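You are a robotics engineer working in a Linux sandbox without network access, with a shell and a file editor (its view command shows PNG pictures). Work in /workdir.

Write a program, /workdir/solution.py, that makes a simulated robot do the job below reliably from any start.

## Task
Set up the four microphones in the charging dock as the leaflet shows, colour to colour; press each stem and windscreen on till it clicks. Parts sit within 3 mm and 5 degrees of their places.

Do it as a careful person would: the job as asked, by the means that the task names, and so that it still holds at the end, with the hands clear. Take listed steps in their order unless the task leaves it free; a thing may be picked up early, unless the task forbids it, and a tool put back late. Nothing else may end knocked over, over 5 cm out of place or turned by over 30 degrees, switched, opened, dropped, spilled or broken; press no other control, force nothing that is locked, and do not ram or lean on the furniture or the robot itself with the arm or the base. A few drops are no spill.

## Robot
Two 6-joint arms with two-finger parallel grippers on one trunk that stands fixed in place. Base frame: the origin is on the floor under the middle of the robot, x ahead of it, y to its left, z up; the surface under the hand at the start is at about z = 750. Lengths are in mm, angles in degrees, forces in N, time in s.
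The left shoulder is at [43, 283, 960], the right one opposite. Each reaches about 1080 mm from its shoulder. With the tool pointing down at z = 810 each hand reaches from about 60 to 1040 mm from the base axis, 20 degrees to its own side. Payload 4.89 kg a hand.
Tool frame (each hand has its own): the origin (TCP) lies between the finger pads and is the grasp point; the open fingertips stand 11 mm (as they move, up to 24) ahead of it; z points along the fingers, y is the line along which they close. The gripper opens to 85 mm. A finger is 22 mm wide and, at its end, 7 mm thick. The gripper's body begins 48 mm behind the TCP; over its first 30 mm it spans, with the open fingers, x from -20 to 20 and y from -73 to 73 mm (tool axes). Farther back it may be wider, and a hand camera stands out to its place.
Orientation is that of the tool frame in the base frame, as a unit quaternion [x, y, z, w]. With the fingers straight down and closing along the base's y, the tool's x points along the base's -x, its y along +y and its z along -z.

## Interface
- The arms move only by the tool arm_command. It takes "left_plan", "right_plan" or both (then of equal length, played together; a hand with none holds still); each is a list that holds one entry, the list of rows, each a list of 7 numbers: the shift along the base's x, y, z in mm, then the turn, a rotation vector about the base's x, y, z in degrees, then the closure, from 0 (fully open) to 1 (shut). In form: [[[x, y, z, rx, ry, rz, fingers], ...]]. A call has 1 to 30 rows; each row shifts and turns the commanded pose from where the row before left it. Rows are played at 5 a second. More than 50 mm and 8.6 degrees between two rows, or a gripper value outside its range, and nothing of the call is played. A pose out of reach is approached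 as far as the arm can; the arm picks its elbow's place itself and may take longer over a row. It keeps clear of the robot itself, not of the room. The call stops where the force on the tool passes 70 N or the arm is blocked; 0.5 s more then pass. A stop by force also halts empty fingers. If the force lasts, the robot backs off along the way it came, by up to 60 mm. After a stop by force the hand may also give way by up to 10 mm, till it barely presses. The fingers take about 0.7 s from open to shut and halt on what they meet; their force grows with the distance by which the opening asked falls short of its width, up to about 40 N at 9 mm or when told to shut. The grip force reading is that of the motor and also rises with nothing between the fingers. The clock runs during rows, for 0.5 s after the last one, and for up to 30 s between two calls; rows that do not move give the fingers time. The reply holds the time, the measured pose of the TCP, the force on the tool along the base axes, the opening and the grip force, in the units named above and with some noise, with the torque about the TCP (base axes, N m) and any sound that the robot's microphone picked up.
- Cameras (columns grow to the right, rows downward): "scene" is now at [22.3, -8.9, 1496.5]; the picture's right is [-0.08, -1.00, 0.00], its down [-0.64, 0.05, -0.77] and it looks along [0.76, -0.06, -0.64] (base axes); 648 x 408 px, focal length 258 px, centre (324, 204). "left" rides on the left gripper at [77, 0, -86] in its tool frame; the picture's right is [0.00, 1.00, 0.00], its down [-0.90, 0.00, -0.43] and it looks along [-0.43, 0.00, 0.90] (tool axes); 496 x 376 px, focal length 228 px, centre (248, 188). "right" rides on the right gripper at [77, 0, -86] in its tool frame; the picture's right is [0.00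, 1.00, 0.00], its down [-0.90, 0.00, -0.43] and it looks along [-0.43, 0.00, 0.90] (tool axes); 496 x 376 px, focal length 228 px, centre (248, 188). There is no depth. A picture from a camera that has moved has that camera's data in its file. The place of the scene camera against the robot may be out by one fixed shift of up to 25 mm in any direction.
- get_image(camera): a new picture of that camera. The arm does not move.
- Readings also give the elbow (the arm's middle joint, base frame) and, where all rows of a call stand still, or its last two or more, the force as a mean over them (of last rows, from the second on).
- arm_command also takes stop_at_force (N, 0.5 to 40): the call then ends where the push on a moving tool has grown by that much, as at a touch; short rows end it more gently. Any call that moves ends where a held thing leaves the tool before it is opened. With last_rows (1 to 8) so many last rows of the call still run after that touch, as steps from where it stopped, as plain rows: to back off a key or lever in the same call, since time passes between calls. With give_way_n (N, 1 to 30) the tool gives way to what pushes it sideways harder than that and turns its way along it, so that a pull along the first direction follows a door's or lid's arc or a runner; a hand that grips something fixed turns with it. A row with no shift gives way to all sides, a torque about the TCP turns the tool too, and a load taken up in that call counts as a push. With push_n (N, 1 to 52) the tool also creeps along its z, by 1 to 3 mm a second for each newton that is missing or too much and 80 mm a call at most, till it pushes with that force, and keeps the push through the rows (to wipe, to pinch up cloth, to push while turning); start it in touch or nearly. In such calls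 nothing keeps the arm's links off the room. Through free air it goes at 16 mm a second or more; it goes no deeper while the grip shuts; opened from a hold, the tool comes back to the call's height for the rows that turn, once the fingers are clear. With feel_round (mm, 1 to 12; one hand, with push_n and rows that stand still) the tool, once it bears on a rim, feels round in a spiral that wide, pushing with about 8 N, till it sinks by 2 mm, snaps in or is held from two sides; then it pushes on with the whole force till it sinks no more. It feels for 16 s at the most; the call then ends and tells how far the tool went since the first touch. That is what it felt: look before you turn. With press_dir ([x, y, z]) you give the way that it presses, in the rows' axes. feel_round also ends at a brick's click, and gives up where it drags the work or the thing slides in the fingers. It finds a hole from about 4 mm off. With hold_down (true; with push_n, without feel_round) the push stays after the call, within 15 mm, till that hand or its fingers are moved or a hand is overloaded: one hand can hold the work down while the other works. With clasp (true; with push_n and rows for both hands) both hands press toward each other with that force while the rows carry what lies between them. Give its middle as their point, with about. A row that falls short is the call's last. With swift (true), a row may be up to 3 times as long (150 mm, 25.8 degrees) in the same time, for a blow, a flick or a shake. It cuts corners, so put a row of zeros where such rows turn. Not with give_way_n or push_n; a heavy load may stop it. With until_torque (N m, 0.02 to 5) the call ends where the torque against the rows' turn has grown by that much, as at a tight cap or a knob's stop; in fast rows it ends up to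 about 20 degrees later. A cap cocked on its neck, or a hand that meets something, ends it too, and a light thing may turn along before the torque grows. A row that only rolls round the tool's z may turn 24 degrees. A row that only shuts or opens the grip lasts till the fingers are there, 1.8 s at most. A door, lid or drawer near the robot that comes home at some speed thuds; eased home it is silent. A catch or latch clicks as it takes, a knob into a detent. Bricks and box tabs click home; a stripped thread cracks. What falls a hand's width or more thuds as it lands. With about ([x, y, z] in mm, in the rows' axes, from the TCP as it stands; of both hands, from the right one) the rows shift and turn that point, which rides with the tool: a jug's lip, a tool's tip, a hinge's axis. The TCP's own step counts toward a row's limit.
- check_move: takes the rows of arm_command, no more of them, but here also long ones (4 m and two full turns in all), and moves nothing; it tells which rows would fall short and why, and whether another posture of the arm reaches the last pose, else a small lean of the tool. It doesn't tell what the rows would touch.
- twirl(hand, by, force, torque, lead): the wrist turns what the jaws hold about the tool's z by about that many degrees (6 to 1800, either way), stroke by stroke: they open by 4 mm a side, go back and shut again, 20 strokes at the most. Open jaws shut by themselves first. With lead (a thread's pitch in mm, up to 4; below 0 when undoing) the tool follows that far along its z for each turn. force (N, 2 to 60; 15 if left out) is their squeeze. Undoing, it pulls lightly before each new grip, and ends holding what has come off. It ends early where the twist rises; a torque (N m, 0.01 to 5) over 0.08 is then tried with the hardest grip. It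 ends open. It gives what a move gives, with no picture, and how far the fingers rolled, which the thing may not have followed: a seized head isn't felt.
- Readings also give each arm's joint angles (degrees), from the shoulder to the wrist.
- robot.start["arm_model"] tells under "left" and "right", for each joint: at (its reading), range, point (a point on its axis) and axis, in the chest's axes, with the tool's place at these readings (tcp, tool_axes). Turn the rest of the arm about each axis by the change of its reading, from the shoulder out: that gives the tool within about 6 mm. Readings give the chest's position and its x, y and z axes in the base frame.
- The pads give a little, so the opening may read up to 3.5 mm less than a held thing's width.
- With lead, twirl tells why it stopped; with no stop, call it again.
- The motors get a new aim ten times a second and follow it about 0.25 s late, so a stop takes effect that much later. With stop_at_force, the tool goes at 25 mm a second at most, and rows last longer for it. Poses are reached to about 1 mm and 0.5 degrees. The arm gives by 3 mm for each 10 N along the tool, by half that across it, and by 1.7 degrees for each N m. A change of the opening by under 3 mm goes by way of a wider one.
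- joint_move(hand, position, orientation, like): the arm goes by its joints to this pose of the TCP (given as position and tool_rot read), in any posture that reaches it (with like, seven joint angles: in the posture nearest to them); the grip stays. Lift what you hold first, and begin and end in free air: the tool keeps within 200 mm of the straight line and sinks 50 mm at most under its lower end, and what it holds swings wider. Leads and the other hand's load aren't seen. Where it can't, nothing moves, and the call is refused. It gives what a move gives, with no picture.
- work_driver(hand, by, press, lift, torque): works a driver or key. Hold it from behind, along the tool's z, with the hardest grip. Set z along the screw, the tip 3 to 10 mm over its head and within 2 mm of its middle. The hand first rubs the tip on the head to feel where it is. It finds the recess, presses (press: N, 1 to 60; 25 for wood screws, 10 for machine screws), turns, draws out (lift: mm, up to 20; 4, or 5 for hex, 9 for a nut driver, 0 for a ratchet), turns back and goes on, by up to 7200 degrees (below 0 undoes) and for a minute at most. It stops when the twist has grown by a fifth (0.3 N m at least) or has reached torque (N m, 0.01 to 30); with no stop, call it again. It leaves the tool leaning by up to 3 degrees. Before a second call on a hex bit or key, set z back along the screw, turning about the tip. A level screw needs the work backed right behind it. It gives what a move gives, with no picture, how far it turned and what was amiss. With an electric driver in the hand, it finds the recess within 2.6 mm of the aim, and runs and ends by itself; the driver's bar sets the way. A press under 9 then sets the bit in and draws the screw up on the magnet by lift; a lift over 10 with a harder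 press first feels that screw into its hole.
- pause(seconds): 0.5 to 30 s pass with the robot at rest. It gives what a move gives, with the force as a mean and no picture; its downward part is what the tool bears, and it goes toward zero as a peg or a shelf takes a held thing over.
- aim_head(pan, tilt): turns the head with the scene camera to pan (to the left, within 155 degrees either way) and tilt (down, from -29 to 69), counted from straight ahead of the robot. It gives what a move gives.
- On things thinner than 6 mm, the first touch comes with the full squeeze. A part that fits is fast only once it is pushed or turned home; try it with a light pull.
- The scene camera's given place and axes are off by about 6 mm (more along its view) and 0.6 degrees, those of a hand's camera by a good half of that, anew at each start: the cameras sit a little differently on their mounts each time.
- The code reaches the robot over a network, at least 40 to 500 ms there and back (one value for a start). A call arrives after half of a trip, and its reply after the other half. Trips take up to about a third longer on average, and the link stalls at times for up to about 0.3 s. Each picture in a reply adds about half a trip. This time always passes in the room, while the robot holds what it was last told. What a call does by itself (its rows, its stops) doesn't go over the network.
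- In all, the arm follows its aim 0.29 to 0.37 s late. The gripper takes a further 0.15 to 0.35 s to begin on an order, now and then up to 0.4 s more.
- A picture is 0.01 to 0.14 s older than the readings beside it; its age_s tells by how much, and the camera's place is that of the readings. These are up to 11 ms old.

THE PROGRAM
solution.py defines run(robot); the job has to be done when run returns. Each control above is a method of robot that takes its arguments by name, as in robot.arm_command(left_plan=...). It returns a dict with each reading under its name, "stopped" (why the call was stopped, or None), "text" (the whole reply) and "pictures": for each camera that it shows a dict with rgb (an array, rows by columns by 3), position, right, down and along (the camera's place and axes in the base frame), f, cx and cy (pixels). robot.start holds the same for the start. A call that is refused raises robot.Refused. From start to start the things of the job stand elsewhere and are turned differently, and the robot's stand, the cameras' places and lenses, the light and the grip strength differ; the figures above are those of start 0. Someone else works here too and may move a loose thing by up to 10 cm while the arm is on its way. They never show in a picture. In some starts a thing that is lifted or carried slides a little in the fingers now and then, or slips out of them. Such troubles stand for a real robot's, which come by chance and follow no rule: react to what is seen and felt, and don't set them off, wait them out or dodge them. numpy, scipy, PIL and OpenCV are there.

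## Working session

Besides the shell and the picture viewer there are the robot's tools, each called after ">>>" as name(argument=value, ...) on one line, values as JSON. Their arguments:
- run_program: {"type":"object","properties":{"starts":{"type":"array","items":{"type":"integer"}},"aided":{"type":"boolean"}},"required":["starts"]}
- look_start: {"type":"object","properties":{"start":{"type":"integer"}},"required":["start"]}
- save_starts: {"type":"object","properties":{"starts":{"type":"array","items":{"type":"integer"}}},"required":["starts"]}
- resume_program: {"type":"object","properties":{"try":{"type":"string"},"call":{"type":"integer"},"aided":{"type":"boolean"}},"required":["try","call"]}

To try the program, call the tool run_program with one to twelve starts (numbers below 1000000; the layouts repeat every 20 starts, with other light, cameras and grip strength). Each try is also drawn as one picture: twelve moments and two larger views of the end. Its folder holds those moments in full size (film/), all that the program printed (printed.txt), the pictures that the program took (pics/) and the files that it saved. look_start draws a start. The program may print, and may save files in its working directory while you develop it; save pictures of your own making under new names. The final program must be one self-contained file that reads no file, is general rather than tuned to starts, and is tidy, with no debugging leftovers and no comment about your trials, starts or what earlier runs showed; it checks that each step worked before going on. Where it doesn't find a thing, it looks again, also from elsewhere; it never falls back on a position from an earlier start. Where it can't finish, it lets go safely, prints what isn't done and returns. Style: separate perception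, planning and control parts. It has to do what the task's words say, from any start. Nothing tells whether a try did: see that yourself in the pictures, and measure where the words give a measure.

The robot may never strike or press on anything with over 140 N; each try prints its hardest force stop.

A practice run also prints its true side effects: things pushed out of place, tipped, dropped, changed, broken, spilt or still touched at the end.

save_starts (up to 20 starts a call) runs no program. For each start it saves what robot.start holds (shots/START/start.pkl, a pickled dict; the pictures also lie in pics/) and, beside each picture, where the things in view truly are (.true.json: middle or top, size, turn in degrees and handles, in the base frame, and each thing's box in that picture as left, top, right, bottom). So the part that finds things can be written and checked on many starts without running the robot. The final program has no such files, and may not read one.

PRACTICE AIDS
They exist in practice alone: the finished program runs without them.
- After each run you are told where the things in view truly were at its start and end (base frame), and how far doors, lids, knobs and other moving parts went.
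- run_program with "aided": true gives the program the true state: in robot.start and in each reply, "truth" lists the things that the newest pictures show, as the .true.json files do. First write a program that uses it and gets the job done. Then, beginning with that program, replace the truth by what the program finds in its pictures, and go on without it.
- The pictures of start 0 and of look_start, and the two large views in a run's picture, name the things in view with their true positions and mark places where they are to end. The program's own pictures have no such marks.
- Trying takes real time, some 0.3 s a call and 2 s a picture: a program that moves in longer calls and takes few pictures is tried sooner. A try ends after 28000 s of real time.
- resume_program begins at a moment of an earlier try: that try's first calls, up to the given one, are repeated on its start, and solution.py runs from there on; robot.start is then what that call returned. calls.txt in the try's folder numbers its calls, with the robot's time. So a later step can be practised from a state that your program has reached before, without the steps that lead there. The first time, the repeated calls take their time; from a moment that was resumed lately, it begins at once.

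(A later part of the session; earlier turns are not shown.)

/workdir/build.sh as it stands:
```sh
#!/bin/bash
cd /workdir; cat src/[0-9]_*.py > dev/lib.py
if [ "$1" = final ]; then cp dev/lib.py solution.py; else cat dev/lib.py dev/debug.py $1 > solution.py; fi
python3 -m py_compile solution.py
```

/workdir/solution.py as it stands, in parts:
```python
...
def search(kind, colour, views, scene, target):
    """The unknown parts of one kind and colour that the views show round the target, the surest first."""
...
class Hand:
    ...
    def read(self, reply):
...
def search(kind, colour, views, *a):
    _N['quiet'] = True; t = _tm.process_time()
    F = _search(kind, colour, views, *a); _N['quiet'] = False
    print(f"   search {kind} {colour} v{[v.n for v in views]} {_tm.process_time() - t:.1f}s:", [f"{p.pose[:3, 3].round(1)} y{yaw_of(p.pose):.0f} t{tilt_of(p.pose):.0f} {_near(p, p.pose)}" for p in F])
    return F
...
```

```bash
cd /workdir; sed -n 138,441p src/1_perception.py
```

```text
def without_cast(rgb):
    """The picture with the commonest tint made grey: first among all its pixels, then among the pale ones."""
    exposed = (rgb.mean(2) > 35) & (rgb.max(2) < 250)
    for saturation in (3.0, 0.35):
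        grey = rgb.mean(2)
        plain = exposed & (np.ptp(rgb, axis=2) < saturation * grey)
        if plain.sum() > 500:
            rgb = rgb / np.median(rgb[plain] / grey[plain, None], axis=0).clip(0.3)
    return rgb


class View:
    """One picture of a hand camera."""

    def __init__(self, picture, camera, opening):
        self.camera = camera
        self.tool = stated_pose(picture) @ inverse(camera.stated)
        self.gripper = Thing("gripper", None, self.tool, gripper_pieces(opening))
        self.focal = picture["f"]
        self.centre = np.array([picture["cx"], picture["cy"]]) - 0.5
        self.rgb = without_cast(np.asarray(picture["rgb"], np.float32))
        self.size = np.array(self.rgb.shape[1::-1])
        self.cues = {colour: self.rgb @ np.float32(hue) for colour, hue in HUES.items()}
        self.cues["light"] = self.rgb.mean(2)
        self.cues["dark"] = -self.cues["light"]
        self.masks, self.fields = {}, {}

    @property
    def pose(self):
        return self.tool @ self.camera.mount

    def local(self, points):
        pose = self.pose
        return (points - pose[:3, 3]) @ pose[:3, :3]

    def project(self, points):
        local = self.local(points)
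        return self.centre + self.focal * local[..., :2] / np.maximum(local[..., 2:], 1.0)

    def inside(self, pixels, border=4):
        return ((pixels >= border) & (pixels <= self.size - 1 - border)).all(-1)

    def on_level(self, pixels, z):
        """Where the rays through these pixels meet the level z."""
        pose = self.pose
        flat = (np.asarray(pixels, float) - self.centre) / self.focal
        rays = flat @ pose[:3, :2].T + pose[:3, 2]
        return pose[:3, 3] + rays * (z - pose[2, 3]) / np.minimum(rays[..., 2:], -1e-3)

    def sample(self, image, pixels):
        """An image's values at these pixels; beyond its border, those of the border."""
        spots = np.rint(pixels).astype(int).clip(0, self.size - 1)
        return image[spots[..., 1], spots[..., 0]]

    def mask(self, colour, faint=False):
        """Where the picture has this colour."""
        if (colour, faint) not in self.masks:
            smooth = cv2.GaussianBlur(self.rgb, (0, 0), 0.7)
            grey = smooth.mean(2)
            chroma = np.linalg.norm(smooth - grey[..., None], axis=2)
            purity, strength = (0.82, 0.5) if faint else (0.88, 1.0)
            self.masks[colour, faint] = ((smooth @ np.float32(HUES[colour]) > purity * chroma)
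                                         & (chroma > strength * (0.2 * grey + 3)))
        return self.masks[colour, faint]

    def cover(self, things, cue=None, margin=0):
        """Where the things' pieces lie in the picture: all of them, or those with one cue."""
        covered = np.zeros(self.size[::-1], np.uint8)
        for thing in things:
            for piece in thing.pieces:
                corners = apply(thing.pose, piece.corners)
                if cue in (None, piece.cue) and self.local(corners)[:, 2].min() > 15:
                    ring = cv2.convexHull(np.rint(self.project(corners)).astype(np.int32))
                    cv2.fillConvexPoly(covered, ring, 1)
        return cv2.dilate(covered, np.ones((2 * margin + 1,) * 2, np.uint8)) > 0

    @cached_property
    def open_to_view(self):
        """Where the picture shows the room: off its border and off the gripper."""
        free = np.zeros(self.size[::-1], bool)
        free[2:-2, 2:-2] = True
        return free & ~self.cover([self.gripper])

    @cached_property
    def lines(self):
        """The two ends of each short, straight edge in the picture."""
        grey = np.clip(255 * (self.cues["light"].clip(0) / 255) ** 0.7, 0, 255).astype(np.uint8)
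        lines = cv2.createLineSegmentDetector(scale=1.0).detect(grey)[0]
        lines = np.zeros((0, 2, 2)) if lines is None else lines.reshape(-1, 2, 2)
        lengths = np.linalg.norm(lines[:, 1] - lines[:, 0], axis=1)
        return lines[self.sample(self.open_to_view, lines.mean(1)) & (lengths > 11) & (lengths < 60)]

    def on_edge(self, points):
        """For many straight rows of points: how much better than by chance each runs along an edge."""
        pixels = self.project(points)
        along = unit(pixels[:, -1] - pixels[:, 0]) @ (1, 1j)
        agreement = -(self.sample(self.field("any", 1.5), pixels).mean(1) * along.conj() ** 2).real
        return agreement.clip(0) - CHANCE * self.sample(self.open_to_view, pixels).mean(1)

    def field(self, cue, blur):
        """The edges' normals as complex numbers of up to unit length; for "any", their squares."""
        if (cue, blur) not in self.fields:
            layers = self.rgb if cue == "any" else self.cues[cue][..., None]
            down, right = np.gradient(gaussian_filter(layers, (blur, blur, 0)), axis=(0, 1))
            slopes = right + 1j * down
            power = (np.abs(slopes) ** 2).mean(2) + (4 / blur) ** 2
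            normals = (slopes ** 2).mean(2) / power if cue == "any" else -slopes[..., 0] / np.sqrt(power)
            self.fields[cue, blur] = normals * self.open_to_view
        return self.fields[cue, blur]


def patches(mask, least=12):
    """The pixels of each connected patch of a mask."""
    count, labels, stats, _ = cv2.connectedComponentsWithStats(mask.astype(np.uint8), connectivity=4)
    return [np.argwhere(labels == index)[:, ::-1].astype(float)
            for index in range(1, count) if stats[index, cv2.CC_STAT_AREA] >= least]


def outline(view, piece, pose, spacing=1.5):
    """Points on a piece's outline, in its own frame, and their normals in the picture."""
    nothing = np.zeros((0, 3)), np.zeros((0, 2))
    corners = apply(pose, piece.corners)
    if view.local(corners)[:, 2].min() < 15:
        return nothing
    if piece.facing is not None:
        if unit(view.pose[:3, 3] - corners.mean(0)) @ pose[:3, :3] @ piece.facing < 0.2:
            return nothing
    pixels = view.project(corners)
    ring = cv2.convexHull(pixels.astype(np.float32), returnPoints=False)[:, 0]
    sides = pixels[np.roll(ring, -1)] - pixels[ring]
    lengths = np.linalg.norm(sides, axis=1)
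    ends = np.cumsum(lengths)
    marks = np.arange(spacing / 2, ends[-1], max(spacing, ends[-1] / 400))
    side = np.searchsorted(ends, marks)
    rest = ((ends[side] - marks) / lengths[side])[:, None]
    points = piece.corners[ring][side] * rest + piece.corners[np.roll(ring, -1)][side] * (1 - rest)
    normals = (sides[side] / lengths[side, None])[:, ::-1] * (1, -1)
    trusted = (points[:, 2] >= piece.heights[0]) & (points[:, 2] <= piece.heights[1])
    return points[trusted], normals[trusted]


def hidden(eye, points, things, skip=None):
    """Which of the points lie behind a solid piece of one of the things."""
    result = np.zeros(len(points), bool)
    rays = points - eye
    lengths = np.linalg.norm(rays, axis=1)
    rays = rays / lengths[:, None]
    for thing in things:
        origin = (eye - thing.pose[:3, 3]) @ thing.pose[:3, :3]
        local = rays @ thing.pose[:3, :3]
        for piece in thing.pieces:
            if piece.planes is None or piece is skip:
                continue
            gap = piece.middle - origin
            near = np.flatnonzero(gap @ gap - (local @ gap) ** 2 < piece.radius ** 2)
            if len(near) == 0:
                continue
            slope = local[near] @ piece.planes[:, :3].T
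            slope[np.abs(slope) < 1e-9] = 1e-9
            crossing = -(piece.planes[:, :3] @ origin + piece.planes[:, 3]) / slope
            enter = np.where(slope < 0, crossing, 0).max(1).clip(0)
            leave = np.where(slope > 0, crossing, np.inf).min(1)
            result[near] |= np.minimum(leave, lengths[near] - 1.5) > enter + 0.5
    return result


def nearest_edges(view, pixels, normals, cue, reach):
    """How far along each normal the best edge lies, and whether there is one."""
    steps = np.arange(-reach - 2, reach + 2.01, 0.5)
    spots = pixels[:, None] + steps[None, :, None] * normals[:, None]
    layers = view.rgb.transpose(2, 0, 1) if cue == "any" else [view.cues[cue]]
    profiles = [map_coordinates(layer, [spots[..., 1], spots[..., 0]], order=1, mode="nearest")
                for layer in layers]
    drops = -2 * gaussian_filter1d(profiles, 1.2, axis=2, order=1)
    drop = np.sqrt((drops ** 2).mean(0)) if cue == "any" else drops[0]
    peak = np.zeros_like(drop, bool)
    peak[:, 3:-3] = (drop[:, 3:-3] >= drop[:, 2:-4]) & (drop[:, 3:-3] >= drop[:, 4:-2])
    merit = np.sqrt(np.clip(drop, 0, None)) * peak * np.exp(-0.5 * (steps / reach) ** 2)
    best = merit.argmax(1).clip(1, len(steps) - 2)
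    rows = np.arange(len(best))
    before, here, after = (drop[rows, best + k] for k in (-1, 0, 1))
    fine = 0.5 * (before - after) / np.minimum(before - 2 * here + after, -1e-6)
    return steps[best] + 0.5 * fine.clip(-1, 1), peak[rows, best] & (here > 2.5)


@dataclass
class Match:
    """The visible outline of a thing in one view, and the edges found near it."""
    view: View
    points: np.ndarray      # in the thing's frame
    normals: np.ndarray
    edges: np.ndarray       # pixels
    found: np.ndarray
    coloured: np.ndarray    # which points belong to a coloured piece,
    tints: np.ndarray       # and which have that colour just inside them

    def misses(self, pose):
        return ((self.view.project(apply(pose, self.points)) - self.edges) * self.normals).sum(1)


def match(view, thing, others, reach):
    eye = view.pose[:3, 3]
    rows = [(np.zeros((0, 3)), *np.zeros((2, 0, 2)), *np.zeros((3, 0), bool))]
    for piece in thing.pieces:
        if piece.cue is None:
            continue
        points, normals = outline(view, piece, thing.pose)
        placed = apply(thing.pose, points)
        pixels = view.project(placed)
        seen = view.inside(pixels) & ~hidden(eye, placed, [thing], skip=piece)
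        if seen.any():
            points, normals, pixels = points[seen], normals[seen], pixels[seen]
            cue = "any" if piece.curved and reach < 3 else piece.cue
            offsets, found = nearest_edges(view, pixels, normals, cue, reach)
            edges = pixels + offsets[:, None] * normals
            coloured = tints = np.full(len(points), piece.cue in HUES)
            if piece.cue in HUES:
                mask, inset = view.mask(piece.cue, faint=True), (2.5 if piece.curved else 1.5) * normals
                found &= view.sample(mask, edges - inset)
                tints = view.sample(mask, pixels - inset)
            rows.append((points, normals, edges, found, coloured, tints))
    columns = [np.concatenate(column) for column in zip(*rows)]
    clear = ~hidden(eye, apply(thing.pose, columns[0]), [view.gripper, *others])
    return Match(view, *(column[clear] for column in columns))


@dataclass
class Fit:
    pose: np.ndarray
    support: float          # the share of the visible outline that lies on an edge
    count: int              # how many points of the outline are visible
    credit: float = 0.0     # what else speaks for it, and may make up for edges that do not show

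    def good(self, support=0.6, count=25):
        return self.support + self.credit >= support and self.count >= count


UPRIGHT = (30, 30, 0.3, 0.1, 0.1, 20)      # how far x, y, z and the turns about them may be off
WIDE, NARROW = (9, 6, 4, 2.5, 2, 2), (4, 2.5, 2, 2)
MOUNT_DOUBT = (4, 4, 6, 0.5, 0.5, 0.5)
EDGE_NOISE = 1.0


def stiffness(doubt):
    return 1 / np.concatenate([doubt[:3], np.radians(doubt[3:])]) ** 2


def fit(thing, views, others=(), doubt=UPRIGHT, reaches=NARROW, frame=None, calibrate=False):
    """Move a thing onto the edges in the views.

    doubt: how far its pose may be off along and about the axes of frame (by
    default the base axes at the thing).  With calibrate, the mount of the
    views' camera is corrected along with it.
    """
    frame = pose_of(thing.pose[:3, 3]) if frame is None else frame
    others = [other for other in others if other.pieces is not thing.pieces]
    camera, pose = views[0].camera, thing.pose
    prior = stiffness(doubt)
    if calibrate:
        prior = np.concatenate([prior, stiffness(MOUNT_DOUBT)])
    moved = np.zeros(len(prior))
    for reach in reaches:
        matches = [match(view, thing.at(pose), others, reach) for view in views]
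        for _ in range(3):
            hessian, gradient = np.diag(prior), prior * moved
            for pairs in matches:
                misses = pairs.misses(pose)
                weights = pairs.found / (1 + (misses / (0.25 * reach)) ** 2) / EDGE_NOISE ** 2
                slopes = miss_slopes(pairs, pose, frame)[:, :len(prior)]
                hessian = hessian + slopes.T @ (weights[:, None] * slopes)
                gradient = gradient + slopes.T @ (weights * misses)
            step = -np.linalg.solve(hessian, gradient)
            moved += step
            step_pose = twist_of(step[:3], step[3:6])
            pose = frame @ step_pose @ inverse(frame) @ pose
            frame = shifted(frame, frame[:3, :3] @ step[:3])
            if calibrate:
                camera.mount = camera.mount @ twist_of(step[6:9], step[9:])
    return judge(thing.at(pose), matches)


def judge(thing, matches):
    """How well the matches bear a thing out; a stem gains by showing its colour at both ends."""
    hits, coloured, tints, upper = np.hstack(
        [(pairs.found & (np.abs(pairs.misses(thing.pose)) < 0.9), pairs.coloured, pairs.tints,
          pairs.points[:, 2] > STEM_LENGTH / 2) for pairs in matches])
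    support = hits.mean() if len(hits) else 0.0
    if any(piece.cue in HUES for piece in thing.pieces):
        support = min(support, hits[coloured].mean() + 0.25) if coloured.sum() >= 12 else 0.0
    ends = tints[coloured & upper], tints[coloured & ~upper]
    return Fit(thing.pose, support, len(hits), 0.2 * all(len(end) >= 10 and end.mean() > 0.7 for end in ends))


def miss_slopes(pairs, pose, frame):
    """How each miss changes as the thing moves in frame, and as the camera moves on its mount."""
    view = pairs.view
    points = apply(pose, pairs.points)
    local = view.local(points)
    depth = local[:, 2:]
    pull = view.focal / depth * np.column_stack(
        [pairs.normals, -(pairs.normals * local[:, :2] / depth).sum(1)])
    in_frame = pull @ view.pose[:3, :3].T @ frame[:3, :3]
    lever = apply(inverse(frame), points)
    return np.hstack([in_frame, np.cross(lever, in_frame), -pull, -np.cross(local, pull)])
```

```bash
cd /workdir; ./build.sh final; python3 - <<'E'
import ast,re
s=open('solution.py').read(); t=ast.parse(s)
names=set()
for n in ast.walk(t):
    if isinstance(n,(ast.FunctionDef,ast.ClassDef)): names.add(n.name)
for n in t.body:
    if isinstance(n,ast.Assign):
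        for x in ast.walk(n.targets[0]):
            if isinstance(x,ast.Name): names.add(x.id)
    if isinstance(n,(ast.Import,ast.ImportFrom)):
        for a in n.names: names.add(a.asname or a.name)
print('used once:',[n for n in sorted(names) if len(re.findall(r'\b'+n+r'\b',s))<2])
print([l for l in s.split('\n') if re.search(r'open\(|pickle|truth|print\(',l)], len(s.split('\n')))
E
```

```text
used once: ['__post_init__', '__str__', 'run']
['def footprint(view, patch, z):', '        shapes = [footprint(view, patch, z) for patch in patches(view.mask(colour))]', '            print(f"{part}: {trouble}")', '                    print(f"{colour} {kind}: {trouble}")', '                print(trouble)', '        print("Not done: " + ", ".join(undone) if undone else "All four microphones are set up.")', '        print(f"Stopped: {error!r}")'] 2050
```

```bash
cd /workdir; cp solution.py dev/sol_final_a.py; md5sum solution.py
```

```text
d294fdcdbc601238ca4cfceba12dcbd0  solution.py
```

>>> run_program(starts=[2010,2021,2037,2052])

```text
start 2010: the program ran to its end; ended at 815 s after 338 calls; force stops 0; side effects: none; picture: runs/028_start2010/film.png
truly, at the start (base frame, mm): microphone base middle [789.0, -418.0, 787.0], turned 2.0 degrees; battery pack middle [626.0, 98.0, 790.0], turned -88.0 degrees; microphone base middle [633.0, -423.0, 787.0], turned 2.0 degrees; battery pack middle [704.0, 100.0, 790.0], turned -88.0 degrees; microphone base middle [867.0, -415.0, 787.0], turned 2.0 degrees; battery pack middle [782.0, 102.0, 790.0], turned -88.0 degrees; microphone base middle [711.0, -420.0, 787.0], turned 2.0 degrees; battery pack middle [860.0, 104.0, 790.0], turned -88.0 degrees; gooseneck stem middle [707.0, 13.0, 860.0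], turned -88.0 degrees; foam windscreen middle [862.0, 58.0, 790.0], turned -88.0 degrees; gooseneck stem middle [863.0, 17.0, 860.0], turned -88.0 degrees; foam windscreen middle [784.0, 56.0, 790.0], turned -88.0 degrees; gooseneck stem middle [629.0, 11.0, 860.0], turned -88.0 degrees; foam windscreen middle [706.0, 54.0, 790.0], turned -88.0 degrees; gooseneck stem middle [785.0, 15.0, 860.0], turned -88.0 degrees; foam windscreen middle [628.0, 52.0, 790.0], turned -88.0 degrees
truly, at the end (base frame, mm): microphone base middle [756.0, -76.0, 779.0], turned -90.0 degrees; battery pack middle [785.0, -294.0, 790.0], turned -90.0 degrees; microphone base middle [756.0, -149.0, 779.0], turned -90.0 degrees; battery pack middle [787.0, -222.0, 790.0], turned -90.0 degrees; microphone base middle [757.0, -222.0, 779.0], turned -90.0 degrees; battery pack middle [785.0, -150.0, 790.0], turned -90.0 degrees; microphone base middle [755.0, -294.0, 779.0], turned -90.0 degrees; battery pack middle [786.0, -76.0, 790.0], turned -90.0 degrees; gooseneck stem middle [753.0, -76.0, 871.0], turned -89.0 degrees; foam windscreen middle [753.0, -76.0, 953.0], turned -15.0 degrees; gooseneck stem middle [753.0, -149.0, 871.0], turned -94.0 degrees; foam windscreen middle [753.0, -149.0, 953.0], turned -19.0 degrees; gooseneck stem middle [754.0, -222.0, 871.0], turned -82.0 degrees; foam windscreen middle [754.0, -222.0, 953.0], turned -7.0 degrees; gooseneck stem middle [752.0, -294.0, 871.0], turned -87.0 degrees; foam windscreen middle [752.0, -294.0, 953.0], turned -9.0 degrees
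All four microphones are set up.

start 2021: the program ran to its end; ended at 775 s after 356 calls; force stops 0; side effects: none; picture: runs/028_start2021/film.png
truly, at the start (base frame, mm): microphone base middle [858.0, -432.0, 787.0], turned 1.0 degrees; battery pack middle [696.0, 113.0, 790.0], turned -97.0 degrees; microphone base middle [702.0, -434.0, 787.0], turned 1.0 degrees; battery pack middle [774.0, 104.0, 790.0], turned -97.0 degrees; microphone base middle [936.0, -432.0, 787.0], turned 1.0 degrees; battery pack middle [851.0, 95.0, 790.0], turned -97.0 degrees; microphone base middle [780.0, -433.0, 787.0], turned 1.0 degrees; battery pack middle [929.0, 85.0, 790.0], turned -97.0 degrees; gooseneck stem middle [763.0, 18.0, 860.0], turned -97.0 degrees; foam windscreen middle [923.0, 39.0, 790.0], turned -97.0 degrees; gooseneck stem middle [918.0, -1.0, 860.0], turned -97.0 degrees; foam windscreen middle [846.0, 49.0, 790.0], turned -97.0 degrees; gooseneck stem middle [686.0, 27.0, 860.0], turned -97.0 degrees; foam windscreen middle [768.0, 58.0, 790.0], turned -97.0 degrees; gooseneck stem middle [841.0, 8.0, 860.0], turned -97.0 degrees; foam windscreen middle [691.0, 68.0, 790.0], turned -97.0 degrees
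truly, at the end (base frame, mm): microphone base middle [806.0, -76.0, 779.0], turned -90.0 degrees; battery pack middle [837.0, -296.0, 790.0], turned -90.0 degrees; microphone base middle [805.0, -149.0, 779.0], turned -90.0 degrees; battery pack middle [835.0, -223.0, 790.0], turned -90.0 degrees; microphone base middle [805.0, -223.0, 779.0], turned -90.0 degrees; battery pack middle [835.0, -149.0, 790.0], turned -90.0 degrees; microphone base middle [807.0, -295.0, 779.0], turned -90.0 degrees; battery pack middle [836.0, -76.0, 790.0], turned -90.0 degrees; gooseneck stem middle [803.0, -76.0, 871.0], turned -102.0 degrees; foam windscreen middle [803.0, -76.0, 953.0], turned -24.0 degrees; gooseneck stem middle [802.0, -149.0, 871.0], turned -120.0 degrees; foam windscreen middle [802.0, -149.0, 953.0], turned -153.0 degrees; gooseneck stem middle [802.0, -223.0, 871.0], turned -98.0 degrees; foam windscreen middle [802.0, -223.0, 953.0], turned -166.0 degrees; gooseneck stem middle [804.0, -295.0, 871.0], turned -97.0 degrees; foam windscreen middle [804.0, -295.0, 953.0], turned -163.0 degrees
All four microphones are set up.

start 2037: the program ran to its end; ended at 725 s after 340 calls; force stops 0; side effects: none; picture: runs/028_start2037/film.png
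truly, at the start (base frame, mm): microphone base middle [825.0, -128.0, 787.0], turned 4.0 degrees; battery pack middle [702.0, 383.0, 790.0], turned -90.0 degrees; microphone base middle [669.0, -141.0, 787.0], turned 4.0 degrees; battery pack middle [780.0, 383.0, 790.0], turned -90.0 degrees; microphone base middle [903.0, -122.0, 787.0], turned 4.0 degrees; battery pack middle [858.0, 382.0, 790.0], turned -90.0 degrees; microphone base middle [747.0, -134.0, 787.0], turned 4.0 degrees; battery pack middle [936.0, 382.0, 790.0], turned -90.0 degrees; gooseneck stem middle [779.0, 296.0, 860.0], turned -90.0 degrees; foam windscreen middle [935.0, 336.0, 790.0], turned -90.0 degrees; gooseneck stem middle [935.0, 295.0, 860.0], turned -90.0 degrees; foam windscreen middle [857.0, 336.0, 790.0], turned -90.0 degrees; gooseneck stem middle [701.0, 296.0, 860.0], turned -90.0 degrees; foam windscreen middle [779.0, 337.0, 790.0], turned -90.0 degrees; gooseneck stem middle [857.0, 295.0, 860.0], turned -90.0 degrees; foam windscreen middle [701.0, 337.0, 790.0], turned -90.0 degrees
truly, at the end (base frame, mm): microphone base middle [805.0, 224.0, 779.0], turned -90.0 degrees; battery pack middle [836.0, 4.0, 790.0], turned -90.0 degrees; microphone base middle [805.0, 152.0, 779.0], turned -90.0 degrees; battery pack middle [836.0, 78.0, 790.0], turned -90.0 degrees; microphone base middle [806.0, 79.0, 779.0], turned -90.0 degrees; battery pack middle [835.0, 151.0, 790.0], turned -90.0 degrees; microphone base middle [805.0, 5.0, 779.0], turned -90.0 degrees; battery pack middle [835.0, 224.0, 790.0], turned -89.0 degrees; gooseneck stem middle [802.0, 224.0, 871.0], turned -92.0 degrees; foam windscreen middle [802.0, 224.0, 953.0], turned -9.0 degrees;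 gooseneck stem middle [802.0, 152.0, 871.0], turned -92.0 degrees; foam windscreen middle [802.0, 152.0, 953.0], turned -11.0 degrees; gooseneck stem middle [803.0, 79.0, 871.0], turned -88.0 degrees; foam windscreen middle [803.0, 79.0, 953.0], turned -16.0 degrees; gooseneck stem middle [802.0, 5.0, 871.0], turned -91.0 degrees; foam windscreen middle [802.0, 5.0, 953.0], turned -10.0 degrees
All four microphones are set up.

start 2052: the program ran to its end; ended at 842 s after 349 calls; force stops 0; side effects: none; picture: runs/028_start2052/film.png
truly, at the start (base frame, mm): microphone base middle [832.0, -277.0, 787.0], turned 4.0 degrees; battery pack middle [699.0, 243.0, 790.0], turned -87.0 degrees; microphone base middle [677.0, -287.0, 787.0], turned 4.0 degrees; battery pack middle [777.0, 247.0, 790.0], turned -87.0 degrees; microphone base middle [910.0, -272.0, 787.0], turned 4.0 degrees; battery pack middle [855.0, 252.0, 790.0], turned -87.0 degrees; microphone base middle [754.0, -282.0, 787.0], turned 4.0 degrees; battery pack middle [933.0, 256.0, 790.0], turned -87.0 degrees; gooseneck stem middle [782.0, 161.0, 860.0], turned -87.0 degrees; foam windscreen middle [935.0, 210.0, 790.0], turned -87.0 degrees; gooseneck stem middle [938.0, 169.0, 860.0], turned -87.0 degrees; foam windscreen middle [858.0, 206.0, 790.0], turned -87.0 degrees; gooseneck stem middle [704.0, 157.0, 860.0], turned -87.0 degrees; foam windscreen middle [780.0, 202.0, 790.0], turned -87.0 degrees; gooseneck stem middle [860.0, 165.0, 860.0], turned -87.0 degrees; foam windscreen middle [702.0, 198.0, 790.0], turned -87.0 degrees
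truly, at the end (base frame, mm): microphone base middle [805.0, 74.0, 779.0], turned -90.0 degrees; battery pack middle [835.0, -146.0, 790.0], turned -90.0 degrees; microphone base middle [806.0, 1.0, 779.0], turned -90.0 degrees; battery pack middle [835.0, -73.0, 790.0], turned -90.0 degrees; microphone base middle [805.0, -72.0, 779.0], turned -90.0 degrees; battery pack middle [836.0, 1.0, 790.0], turned -90.0 degrees; microphone base middle [805.0, -145.0, 779.0], turned -90.0 degrees; battery pack middle [835.0, 74.0, 790.0], turned -90.0 degrees; gooseneck stem middle [802.0, 74.0, 871.0], turned -87.0 degrees; foam windscreen middle [802.0, 74.0, 953.0], turned -10.0 degrees; gooseneck stem middle [803.0, 1.0, 871.0], turned -87.0 degrees; foam windscreen middle [803.0, 1.0, 953.0], turned -12.0 degrees; gooseneck stem middle [802.0, -72.0, 871.0], turned -84.0 degrees; foam windscreen middle [802.0, -72.0, 953.0], turned -32.0 degrees; gooseneck stem middle [802.0, -145.0, 871.0], turned -116.0 degrees; foam windscreen middle [802.0, -145.0, 953.0], turned -7.0 degrees
All four microphones are set up.
```

View /workdir/runs/028_start2010/film.png

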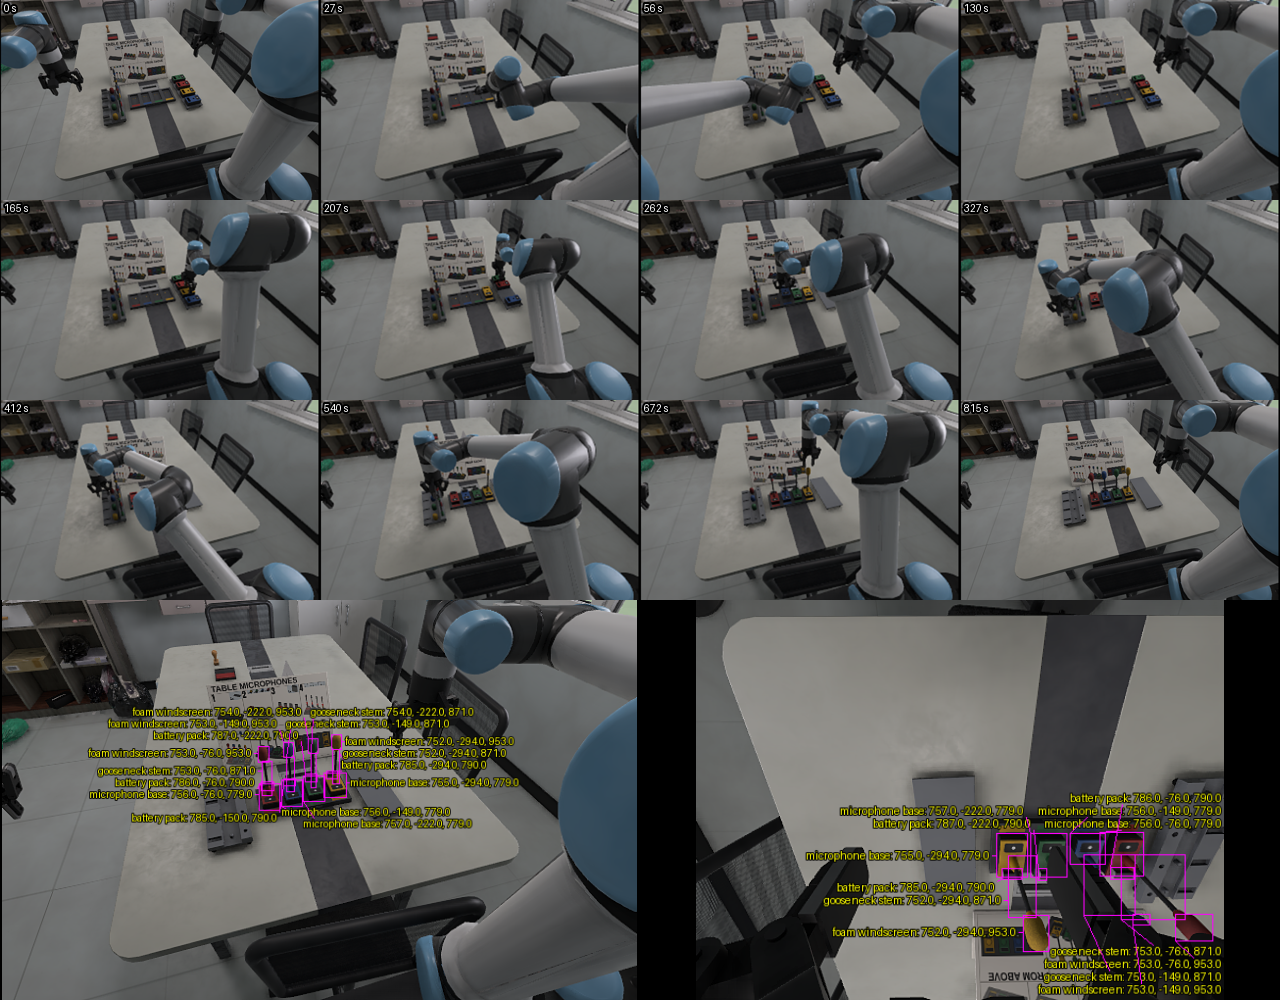

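```bash
cd /workdir; ls runs/028_start2010 runs/028_start2010/film; tail -n 3 runs/028_*/printed.txt; tail -3 runs/028_start2010/calls.txt
```

```text
runs/028_start2010:
calls.txt
film
film.png
pics
printed.txt
solution.py

runs/028_start2010/film:
00_0s.png
01_27s.png
02_56s.png
03_130s.png
04_165s.png
05_207s.png
06_262s.png
07_327s.png
08_412s.png
09_540s.png
10_672s.png
11_815s.png
==> runs/028_start2010/printed.txt <==
All four microphones are set up.

==> runs/028_start2021/printed.txt <==
All four microphones are set up.

==> runs/028_start2037/printed.txt <==
All four microphones are set up.

==> runs/028_start2052/printed.txt <==
All four microphones are set up.
336 809.7 s arm_command
337 810.0 s get_image
338 815.2 s arm_command
```

```bash
cd /workdir && md5sum solution.py && ls runs | tail -5
```

```text
d294fdcdbc601238ca4cfceba12dcbd0  solution.py
027_start13
028_start2010
028_start2021
028_start2037
028_start2052
```

>>> run_program(starts=[2074,2082,2107,2125])

```text
start 2074: the program ran to its end; ended at 811 s after 341 calls; force stops 0; side effects: none; picture: runs/029_start2074/film.png
truly, at the start (base frame, mm): microphone base middle [840.0, -369.0, 787.0], turned -1.0 degrees; battery pack middle [677.0, 144.0, 790.0], turned -88.0 degrees; microphone base middle [684.0, -368.0, 787.0], turned -1.0 degrees; battery pack middle [755.0, 147.0, 790.0], turned -88.0 degrees; microphone base middle [918.0, -370.0, 787.0], turned -1.0 degrees; battery pack middle [832.0, 149.0, 790.0], turned -88.0 degrees; microphone base middle [762.0, -369.0, 787.0], turned -1.0 degrees; battery pack middle [910.0, 152.0, 790.0], turned -88.0 degrees; gooseneck stem middle [757.0, 60.0, 860.0], turned -88.0 degrees; foam windscreen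 middle [912.0, 106.0, 790.0], turned -88.0 degrees; gooseneck stem middle [913.0, 65.0, 860.0], turned -88.0 degrees; foam windscreen middle [834.0, 103.0, 790.0], turned -88.0 degrees; gooseneck stem middle [679.0, 57.0, 860.0], turned -88.0 degrees; foam windscreen middle [756.0, 101.0, 790.0], turned -88.0 degrees; gooseneck stem middle [835.0, 62.0, 860.0], turned -88.0 degrees; foam windscreen middle [678.0, 98.0, 790.0], turned -88.0 degrees
truly, at the end (base frame, mm): microphone base middle [805.0, -26.0, 779.0], turned -90.0 degrees; battery pack middle [835.0, -244.0, 790.0], turned -90.0 degrees; microphone base middle [805.0, -99.0, 779.0], turned -90.0 degrees; battery pack middle [836.0, -173.0, 790.0], turned -90.0 degrees; microphone base middle [806.0, -172.0, 779.0], turned -90.0 degrees; battery pack middle [835.0, -99.0, 790.0], turned -90.0 degrees; microphone base middle [805.0, -245.0, 779.0], turned -90.0 degrees; battery pack middle [835.0, -27.0, 790.0], turned -90.0 degrees; gooseneck stem middle [802.0, -26.0, 871.0], turned -85.0 degrees; foam windscreen middle [802.0, -26.0, 953.0], turned -10.0 degrees; gooseneck stem middle [802.0, -99.0, 871.0], turned -64.0 degrees; foam windscreen middle [802.0, -99.0, 953.0], turned -47.0 degrees; gooseneck stem middle [803.0, -172.0, 871.0], turned -86.0 degrees; foam windscreen middle [803.0, -172.0, 953.0], turned -15.0 degrees; gooseneck stem middle [802.0, -245.0, 871.0], turned -87.0 degrees; foam windscreen middle [802.0, -245.0, 953.0], turned -18.0 degrees
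All four microphones are set up.

start 2082: the program ran to its end; ended at 850 s after 404 calls; force stops 0; side effects: none; picture: runs/029_start2082/film.png
truly, at the start (base frame, mm): microphone base middle [819.0, -324.0, 787.0], turned 0.0 degrees; battery pack middle [670.0, 195.0, 790.0], turned -93.0 degrees; microphone base middle [663.0, -325.0, 787.0], turned 0.0 degrees; battery pack middle [748.0, 191.0, 790.0], turned -93.0 degrees; microphone base middle [897.0, -324.0, 787.0], turned 0.0 degrees; battery pack middle [860.0, 132.0, 790.0], turned 101.0 degrees; microphone base middle [741.0, -324.0, 787.0], turned 0.0 degrees; battery pack middle [903.0, 183.0, 790.0], turned -93.0 degrees; gooseneck stem middle [743.0, 104.0, 860.0], turned -93.0 degrees; foam windscreen middle [901.0, 137.0, 790.0], turned -93.0 degrees; gooseneck stem middle [899.0, 96.0, 860.0], turned -93.0 degrees; foam windscreen middle [823.0, 141.0, 790.0], turned -93.0 degrees; gooseneck stem middle [665.0, 108.0, 860.0], turned -93.0 degrees; foam windscreen middle [745.0, 145.0, 790.0], turned -93.0 degrees; gooseneck stem middle [821.0, 100.0, 860.0], turned -93.0 degrees; foam windscreen middle [667.0, 149.0, 790.0], turned -93.0 degrees
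truly, at the end (base frame, mm): microphone base middle [805.0, 25.0, 779.0], turned -90.0 degrees; battery pack middle [835.0, -196.0, 790.0], turned -90.0 degrees; microphone base middle [805.0, -48.0, 779.0], turned -90.0 degrees; battery pack middle [836.0, -122.0, 790.0], turned -90.0 degrees; microphone base middle [806.0, -122.0, 779.0], turned -90.0 degrees; battery pack middle [836.0, -48.0, 790.0], turned 90.0 degrees; microphone base middle [805.0, -196.0, 779.0], turned -90.0 degrees; battery pack middle [836.0, 26.0, 790.0], turned 90.0 degrees; gooseneck stem middle [802.0, 25.0, 871.0], turned -83.0 degrees; foam windscreen middle [802.0, 25.0, 953.0], turned -175.0 degrees; gooseneck stem middle [802.0, -48.0, 871.0], turned -75.0 degrees; foam windscreen middle [802.0, -48.0, 953.0], turned -25.0 degrees; gooseneck stem middle [803.0, -122.0, 871.0], turned -100.0 degrees; foam windscreen middle [803.0, -122.0, 953.0], turned -165.0 degrees; gooseneck stem middle [802.0, -196.0, 871.0], turned -112.0 degrees; foam windscreen middle [802.0, -196.0, 953.0], turned -178.0 degrees
battery: it does not seem to sit right
All four microphones are set up.

start 2107: the program ran to its end; ended at 789 s after 339 calls; force stops 0; side effects: none; picture: runs/029_start2107/film.png
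truly, at the start (base frame, mm): microphone base middle [843.0, -333.0, 787.0], turned -1.0 degrees; battery pack middle [692.0, 184.0, 790.0], turned -85.0 degrees; microphone base middle [687.0, -330.0, 787.0], turned -1.0 degrees; battery pack middle [770.0, 191.0, 790.0], turned -85.0 degrees; microphone base middle [921.0, -334.0, 787.0], turned -1.0 degrees; battery pack middle [847.0, 198.0, 790.0], turned -85.0 degrees; microphone base middle [765.0, -346.0, 787.0], turned -176.0 degrees; battery pack middle [925.0, 205.0, 790.0], turned -85.0 degrees; gooseneck stem middle [778.0, 105.0, 860.0], turned -85.0 degrees; foam windscreen middle [929.0, 160.0, 790.0], turned -85.0 degrees; gooseneck stem middle [933.0, 119.0, 860.0], turned -85.0 degrees; foam windscreen middle [852.0, 153.0, 790.0], turned -85.0 degrees; gooseneck stem middle [700.0, 98.0, 860.0], turned -85.0 degrees; foam windscreen middle [774.0, 145.0, 790.0], turned -85.0 degrees; gooseneck stem middle [855.0, 112.0, 860.0], turned -85.0 degrees; foam windscreen middle [696.0, 138.0, 790.0], turned -85.0 degrees
truly, at the end (base frame, mm): microphone base middle [806.0, 25.0, 779.0], turned -90.0 degrees; battery pack middle [835.0, -196.0, 790.0], turned -90.0 degrees; microphone base middle [805.0, -50.0, 779.0], turned -90.0 degrees; battery pack middle [836.0, -122.0, 790.0], turned -90.0 degrees; microphone base middle [806.0, -122.0, 779.0], turned -90.0 degrees; battery pack middle [835.0, -50.0, 790.0], turned -90.0 degrees; microphone base middle [805.0, -195.0, 779.0], turned -90.0 degrees; battery pack middle [836.0, 24.0, 790.0], turned -90.0 degrees; gooseneck stem middle [803.0, 25.0, 871.0], turned -91.0 degrees; foam windscreen middle [803.0, 25.0, 953.0], turned -24.0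 degrees; gooseneck stem middle [802.0, -50.0, 871.0], turned -81.0 degrees; foam windscreen middle [802.0, -50.0, 953.0], turned -27.0 degrees; gooseneck stem middle [803.0, -122.0, 871.0], turned -87.0 degrees; foam windscreen middle [803.0, -122.0, 953.0], turned -160.0 degrees; gooseneck stem middle [802.0, -195.0, 871.0], turned -111.0 degrees; foam windscreen middle [802.0, -195.0, 953.0], turned -9.0 degrees
All four microphones are set up.

start 2125: the program ran to its end; ended at 731 s after 337 calls; force stops 0; side effects: none; picture: runs/029_start2125/film.png
truly, at the start (base frame, mm): microphone base middle [845.0, -327.0, 787.0], turned 4.0 degrees; battery pack middle [706.0, 197.0, 790.0], turned -91.0 degrees; microphone base middle [690.0, -338.0, 787.0], turned 4.0 degrees; battery pack middle [784.0, 196.0, 790.0], turned -91.0 degrees; microphone base middle [923.0, -321.0, 787.0], turned 4.0 degrees; battery pack middle [862.0, 195.0, 790.0], turned -91.0 degrees; microphone base middle [767.0, -332.0, 787.0], turned 4.0 degrees; battery pack middle [940.0, 194.0, 790.0], turned -91.0 degrees; gooseneck stem middle [783.0, 109.0, 860.0], turned -91.0 degrees; foam windscreen middle [940.0, 148.0, 790.0], turned -91.0 degrees; gooseneck stem middle [939.0, 107.0, 860.0], turned -91.0 degrees; foam windscreen middle [862.0, 149.0, 790.0], turned -91.0 degrees; gooseneck stem middle [705.0, 110.0, 860.0], turned -91.0 degrees; foam windscreen middle [784.0, 150.0, 790.0], turned -91.0 degrees; gooseneck stem middle [861.0, 108.0, 860.0], turned -91.0 degrees; foam windscreen middle [706.0, 151.0, 790.0], turned -91.0 degrees
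truly, at the end (base frame, mm): microphone base middle [806.0, 25.0, 779.0], turned -90.0 degrees; battery pack middle [836.0, -196.0, 790.0], turned -90.0 degrees; microphone base middle [805.0, -49.0, 779.0], turned -90.0 degrees; battery pack middle [836.0, -122.0, 790.0], turned -90.0 degrees; microphone base middle [806.0, -121.0, 779.0], turned -90.0 degrees; battery pack middle [835.0, -49.0, 790.0], turned -90.0 degrees; microphone base middle [806.0, -195.0, 779.0], turned -90.0 degrees; battery pack middle [836.0, 25.0, 790.0], turned -90.0 degrees; gooseneck stem middle [803.0, 25.0, 871.0], turned -89.0 degrees; foam windscreen middle [803.0, 25.0, 953.0], turned -15.0 degrees; gooseneck stem middle [802.0, -49.0, 871.0], turned -71.0 degrees; foam windscreen middle [802.0, -49.0, 953.0], turned 176.0 degrees; gooseneck stem middle [803.0, -121.0, 871.0], turned -94.0 degrees; foam windscreen middle [803.0, -121.0, 953.0], turned -167.0 degrees; gooseneck stem middle [803.0, -195.0, 871.0], turned -116.0 degrees; foam windscreen middle [803.0, -195.0, 953.0], turned -172.0 degrees
All four microphones are set up.
```

```bash
cd /workdir && md5sum solution.py && ls runs | tail -5 && cat runs/029_start2082/printed.txt && ls runs/029_start2082 runs/029_start2082/film
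```

```text
d294fdcdbc601238ca4cfceba12dcbd0  solution.py
028_start2052
029_start2074
029_start2082
029_start2107
029_start2125
battery: it does not seem to sit right
All four microphones are set up.
runs/029_start2082:
calls.txt
film
film.png
pics
printed.txt
solution.py

runs/029_start2082/film:
00_0s.png
01_24s.png
02_62s.png
03_121s.png
04_164s.png
05_211s.png
06_284s.png
07_353s.png
08_438s.png
09_551s.png
10_720s.png
11_850s.png
```

View /workdir/runs/029_start2082/film.png

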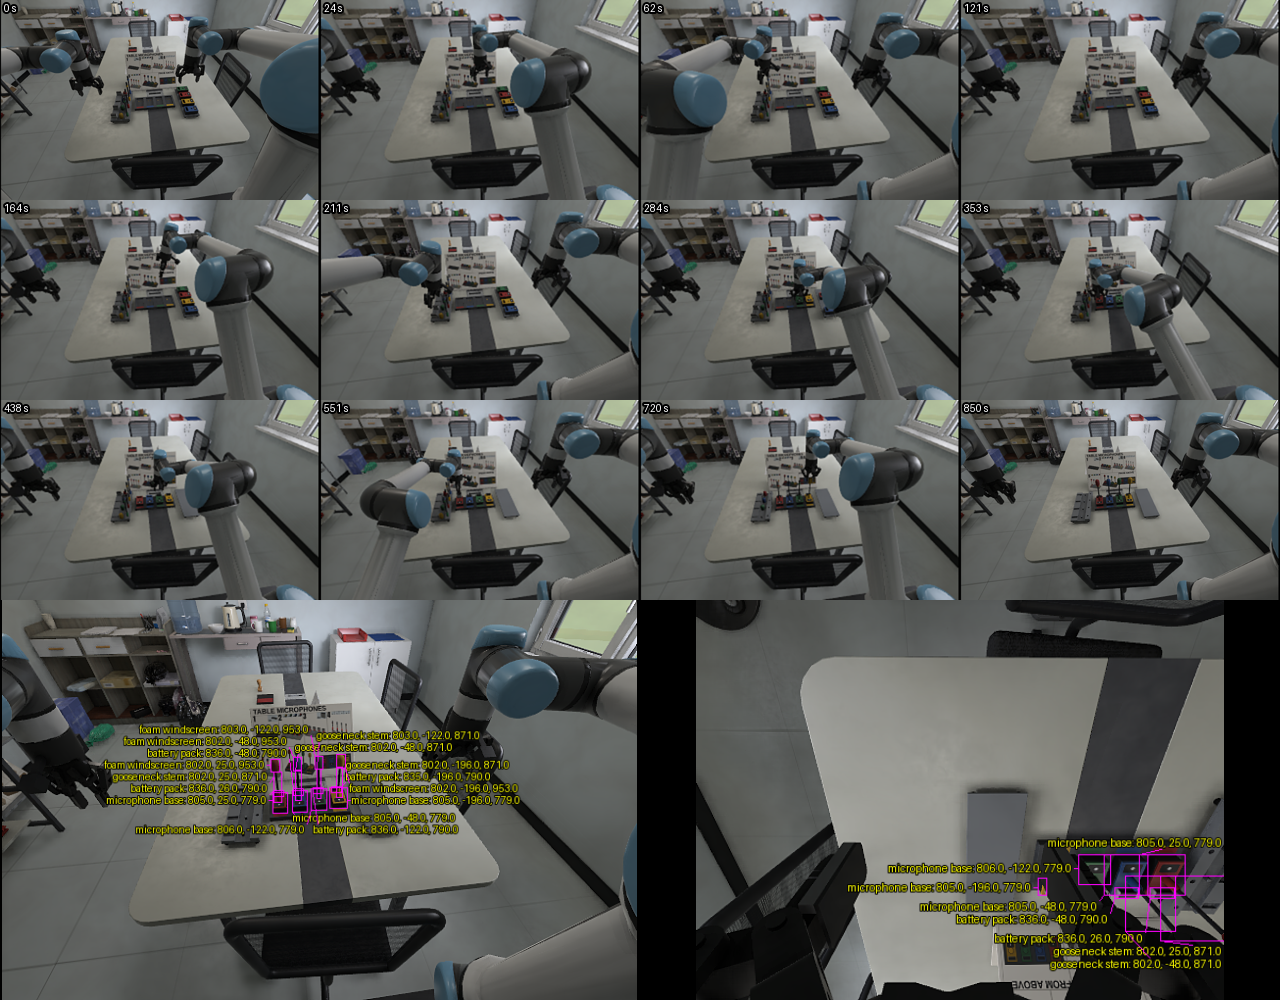

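```bash
cd /workdir && grep -n "does not seem" -B40 -A25 solution.py | sed -n 1,160p; head -c 1500 runs/029_start2082/calls.txt; ls runs/029_start2082/pics | wc -l
```

```text
1909-        return False
1910-
1911-    def let_go(self, hand):
1912-        hand.release(hand.opening + RELEASE)
1913-        hand.rise(APPROACH)
1914-
1915-    def set_down(self, hand, pose):
1916-        """Stand the part in hand at a pose on the table or on its tray."""
1917-        part = hand.load
1918-        for nudge in NUDGES:
1919-            self.hover(hand, raised(pose, LIFT))
1920-            if self.offer(hand, raised(pose, 20), nudge):
1921-                hand.lower(20 + 5, force=5)
1922-            if part.pose[2, 3] - pose[2, 3] < 6:
1923-                self.let_go(hand)
1924-                part.pose = pose
1925-                return
1926-            hand.rise(pose[2, 3] + LIFT - part.pose[2, 3])
1927-        raise Trouble("it could not be put down where it should stand")
1928-
1929-    def install(self, part, colour, transfer):
1930-        scene, how = self.scene, HANDLING[part.kind]
1931-        hand = self.use(transfer.hand)
1932-        sideways, upward, turned = scene.off_seat(part, colour)
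1933-        stuck_in = how.clicks and sideways < 4 and upward < how.depth - 5 and turned < 8
1934-        self.grip(hand, part, transfer)
1935-        if not (stuck_in and self.push_home(hand, colour, 0)):
1936-            hand.rise(LIFT)
1937-            for nudge in NUDGES:
1938-                if self.line_up(hand, colour, transfer.spin, nudge):
1939-                    if self.push_home(hand, colour, transfer.grip.short):
1940-                        break
1941-                hand.rise(scene.seat(part.kind, colour)[2, 3] + how.depth + HOVER - part.pose[2, 3])
1942-            else:
1943-                scene.failed_grips.append(self.origin @ transfer.pick)
1944-                raise Trouble("it would not go in")
1945-        self.let_go(hand)
1946-        part.pose = scene.seat(part.kind, colour) @ transfer.spin
1947-        result = fit(part, [hand.look()], scene.parts, STEADY)
1948-        if not (result.good(0.55) and distance(result.pose, part.pose) < 5):
1949:            raise Trouble("it does not seem to sit right")
1950-        part.pose = result.pose
1951-        scene.record(part, colour)
1952-
1953-    def relay(self, part, goal, transfer):
1954-        """Stand a part on the table, to take it anew from there."""
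1955-        hand = self.use(transfer.hand)
1956-        self.grip(hand, part, transfer)
1957-        hand.rise(LIFT)
1958-        self.set_down(hand, goal)
1959-        self.sweep(part.middle)
1960-
1961-    def free(self, hand):
1962-        """Put what a hand holds back where it stood, or else on the open table; get clear of the things."""
1963-        if hand.load is not None and tilt_of(self.origin) < 12:
1964-            with suppress(Trouble):
1965-                self.set_down(hand, self.origin)
1966-        if hand.load is not None:
1967-            place = plan_release(self.scene, hand.arm, hand.load, hand.in_hand, hand.opening + RELEASE)
1968-            with suppress(Trouble):
1969-                self.carry(hand, raised(self.origin if place is None else place, LIFT))
1970-        if hand.load is not None:
1971-            with suppress(Trouble):
1972-                hand.lower(lowest_point(hand.load) - self.scene.table + 20, force=5, step=5)
1973-            self.let_go(hand)
1974-        if self.checker(hand).gaps([hand.pose])[0] < 8:
1 2.5 s arm_command
2 5.0 s arm_command
3 5.0 s get_image
4 7.3 s arm_command
5 7.3 s get_image
6 11.3 s arm_command
7 11.4 s get_image
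8 17.1 s arm_command
9 17.2 s get_image
10 20.9 s arm_command
11 20.9 s get_image
12 23.9 s arm_command
13 23.9 s get_image
14 28.0 s arm_command
15 32.1 s arm_command
16 32.1 s get_image
17 36.1 s arm_command
18 36.2 s get_image
19 42.2 s arm_command
20 42.2 s get_image
21 45.9 s arm_command
22 45.9 s get_image
23 48.7 s arm_command
24 48.8 s get_image
25 52.7 s arm_command
26 52.7 s get_image
27 55.7 s arm_command
28 55.8 s get_image
29 58.8 s arm_command
30 58.8 s get_image
31 62.3 s arm_command
32 62.4 s get_image
33 95.9 s arm_command
34 99.3 s arm_command
35 99.4 s get_image
36 102.4 s arm_command
37 102.5 s get_image
38 105.5 s arm_command
39 105.5 s get_image
40 109.2 s arm_command
41 109.2 s get_image
42 120.9 s arm_command
43 125.0 s arm_command
44 125.0 s get_image
45 128.5 s arm_command
46 128.5 s get_image
47 132.2 s arm_command
48 132.2 s get_image
49 134.9 s arm_command
50 135.0 s get_image
51 141.3 s arm_command
52 145.4 s arm_command
53 145.4 s get_image
54 148.4 s arm_command
55 148.5 s get_image
56 152.0 s arm_command
57 152.1 s get_image
58 154.8 s arm_command
59 154.9 s get_image
60 163.6 s arm_command
61 163.6 s get_image
62 166.6 s arm_command
63 166.6 s get_image
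64 169.6 s arm_command
65 169.6 s get_image
66 173.3 s arm_command
67 173.3 s get_image
68 181.3 s arm_command
69 181.4 s get_image
70 184.4 s arm_command
71 208
```

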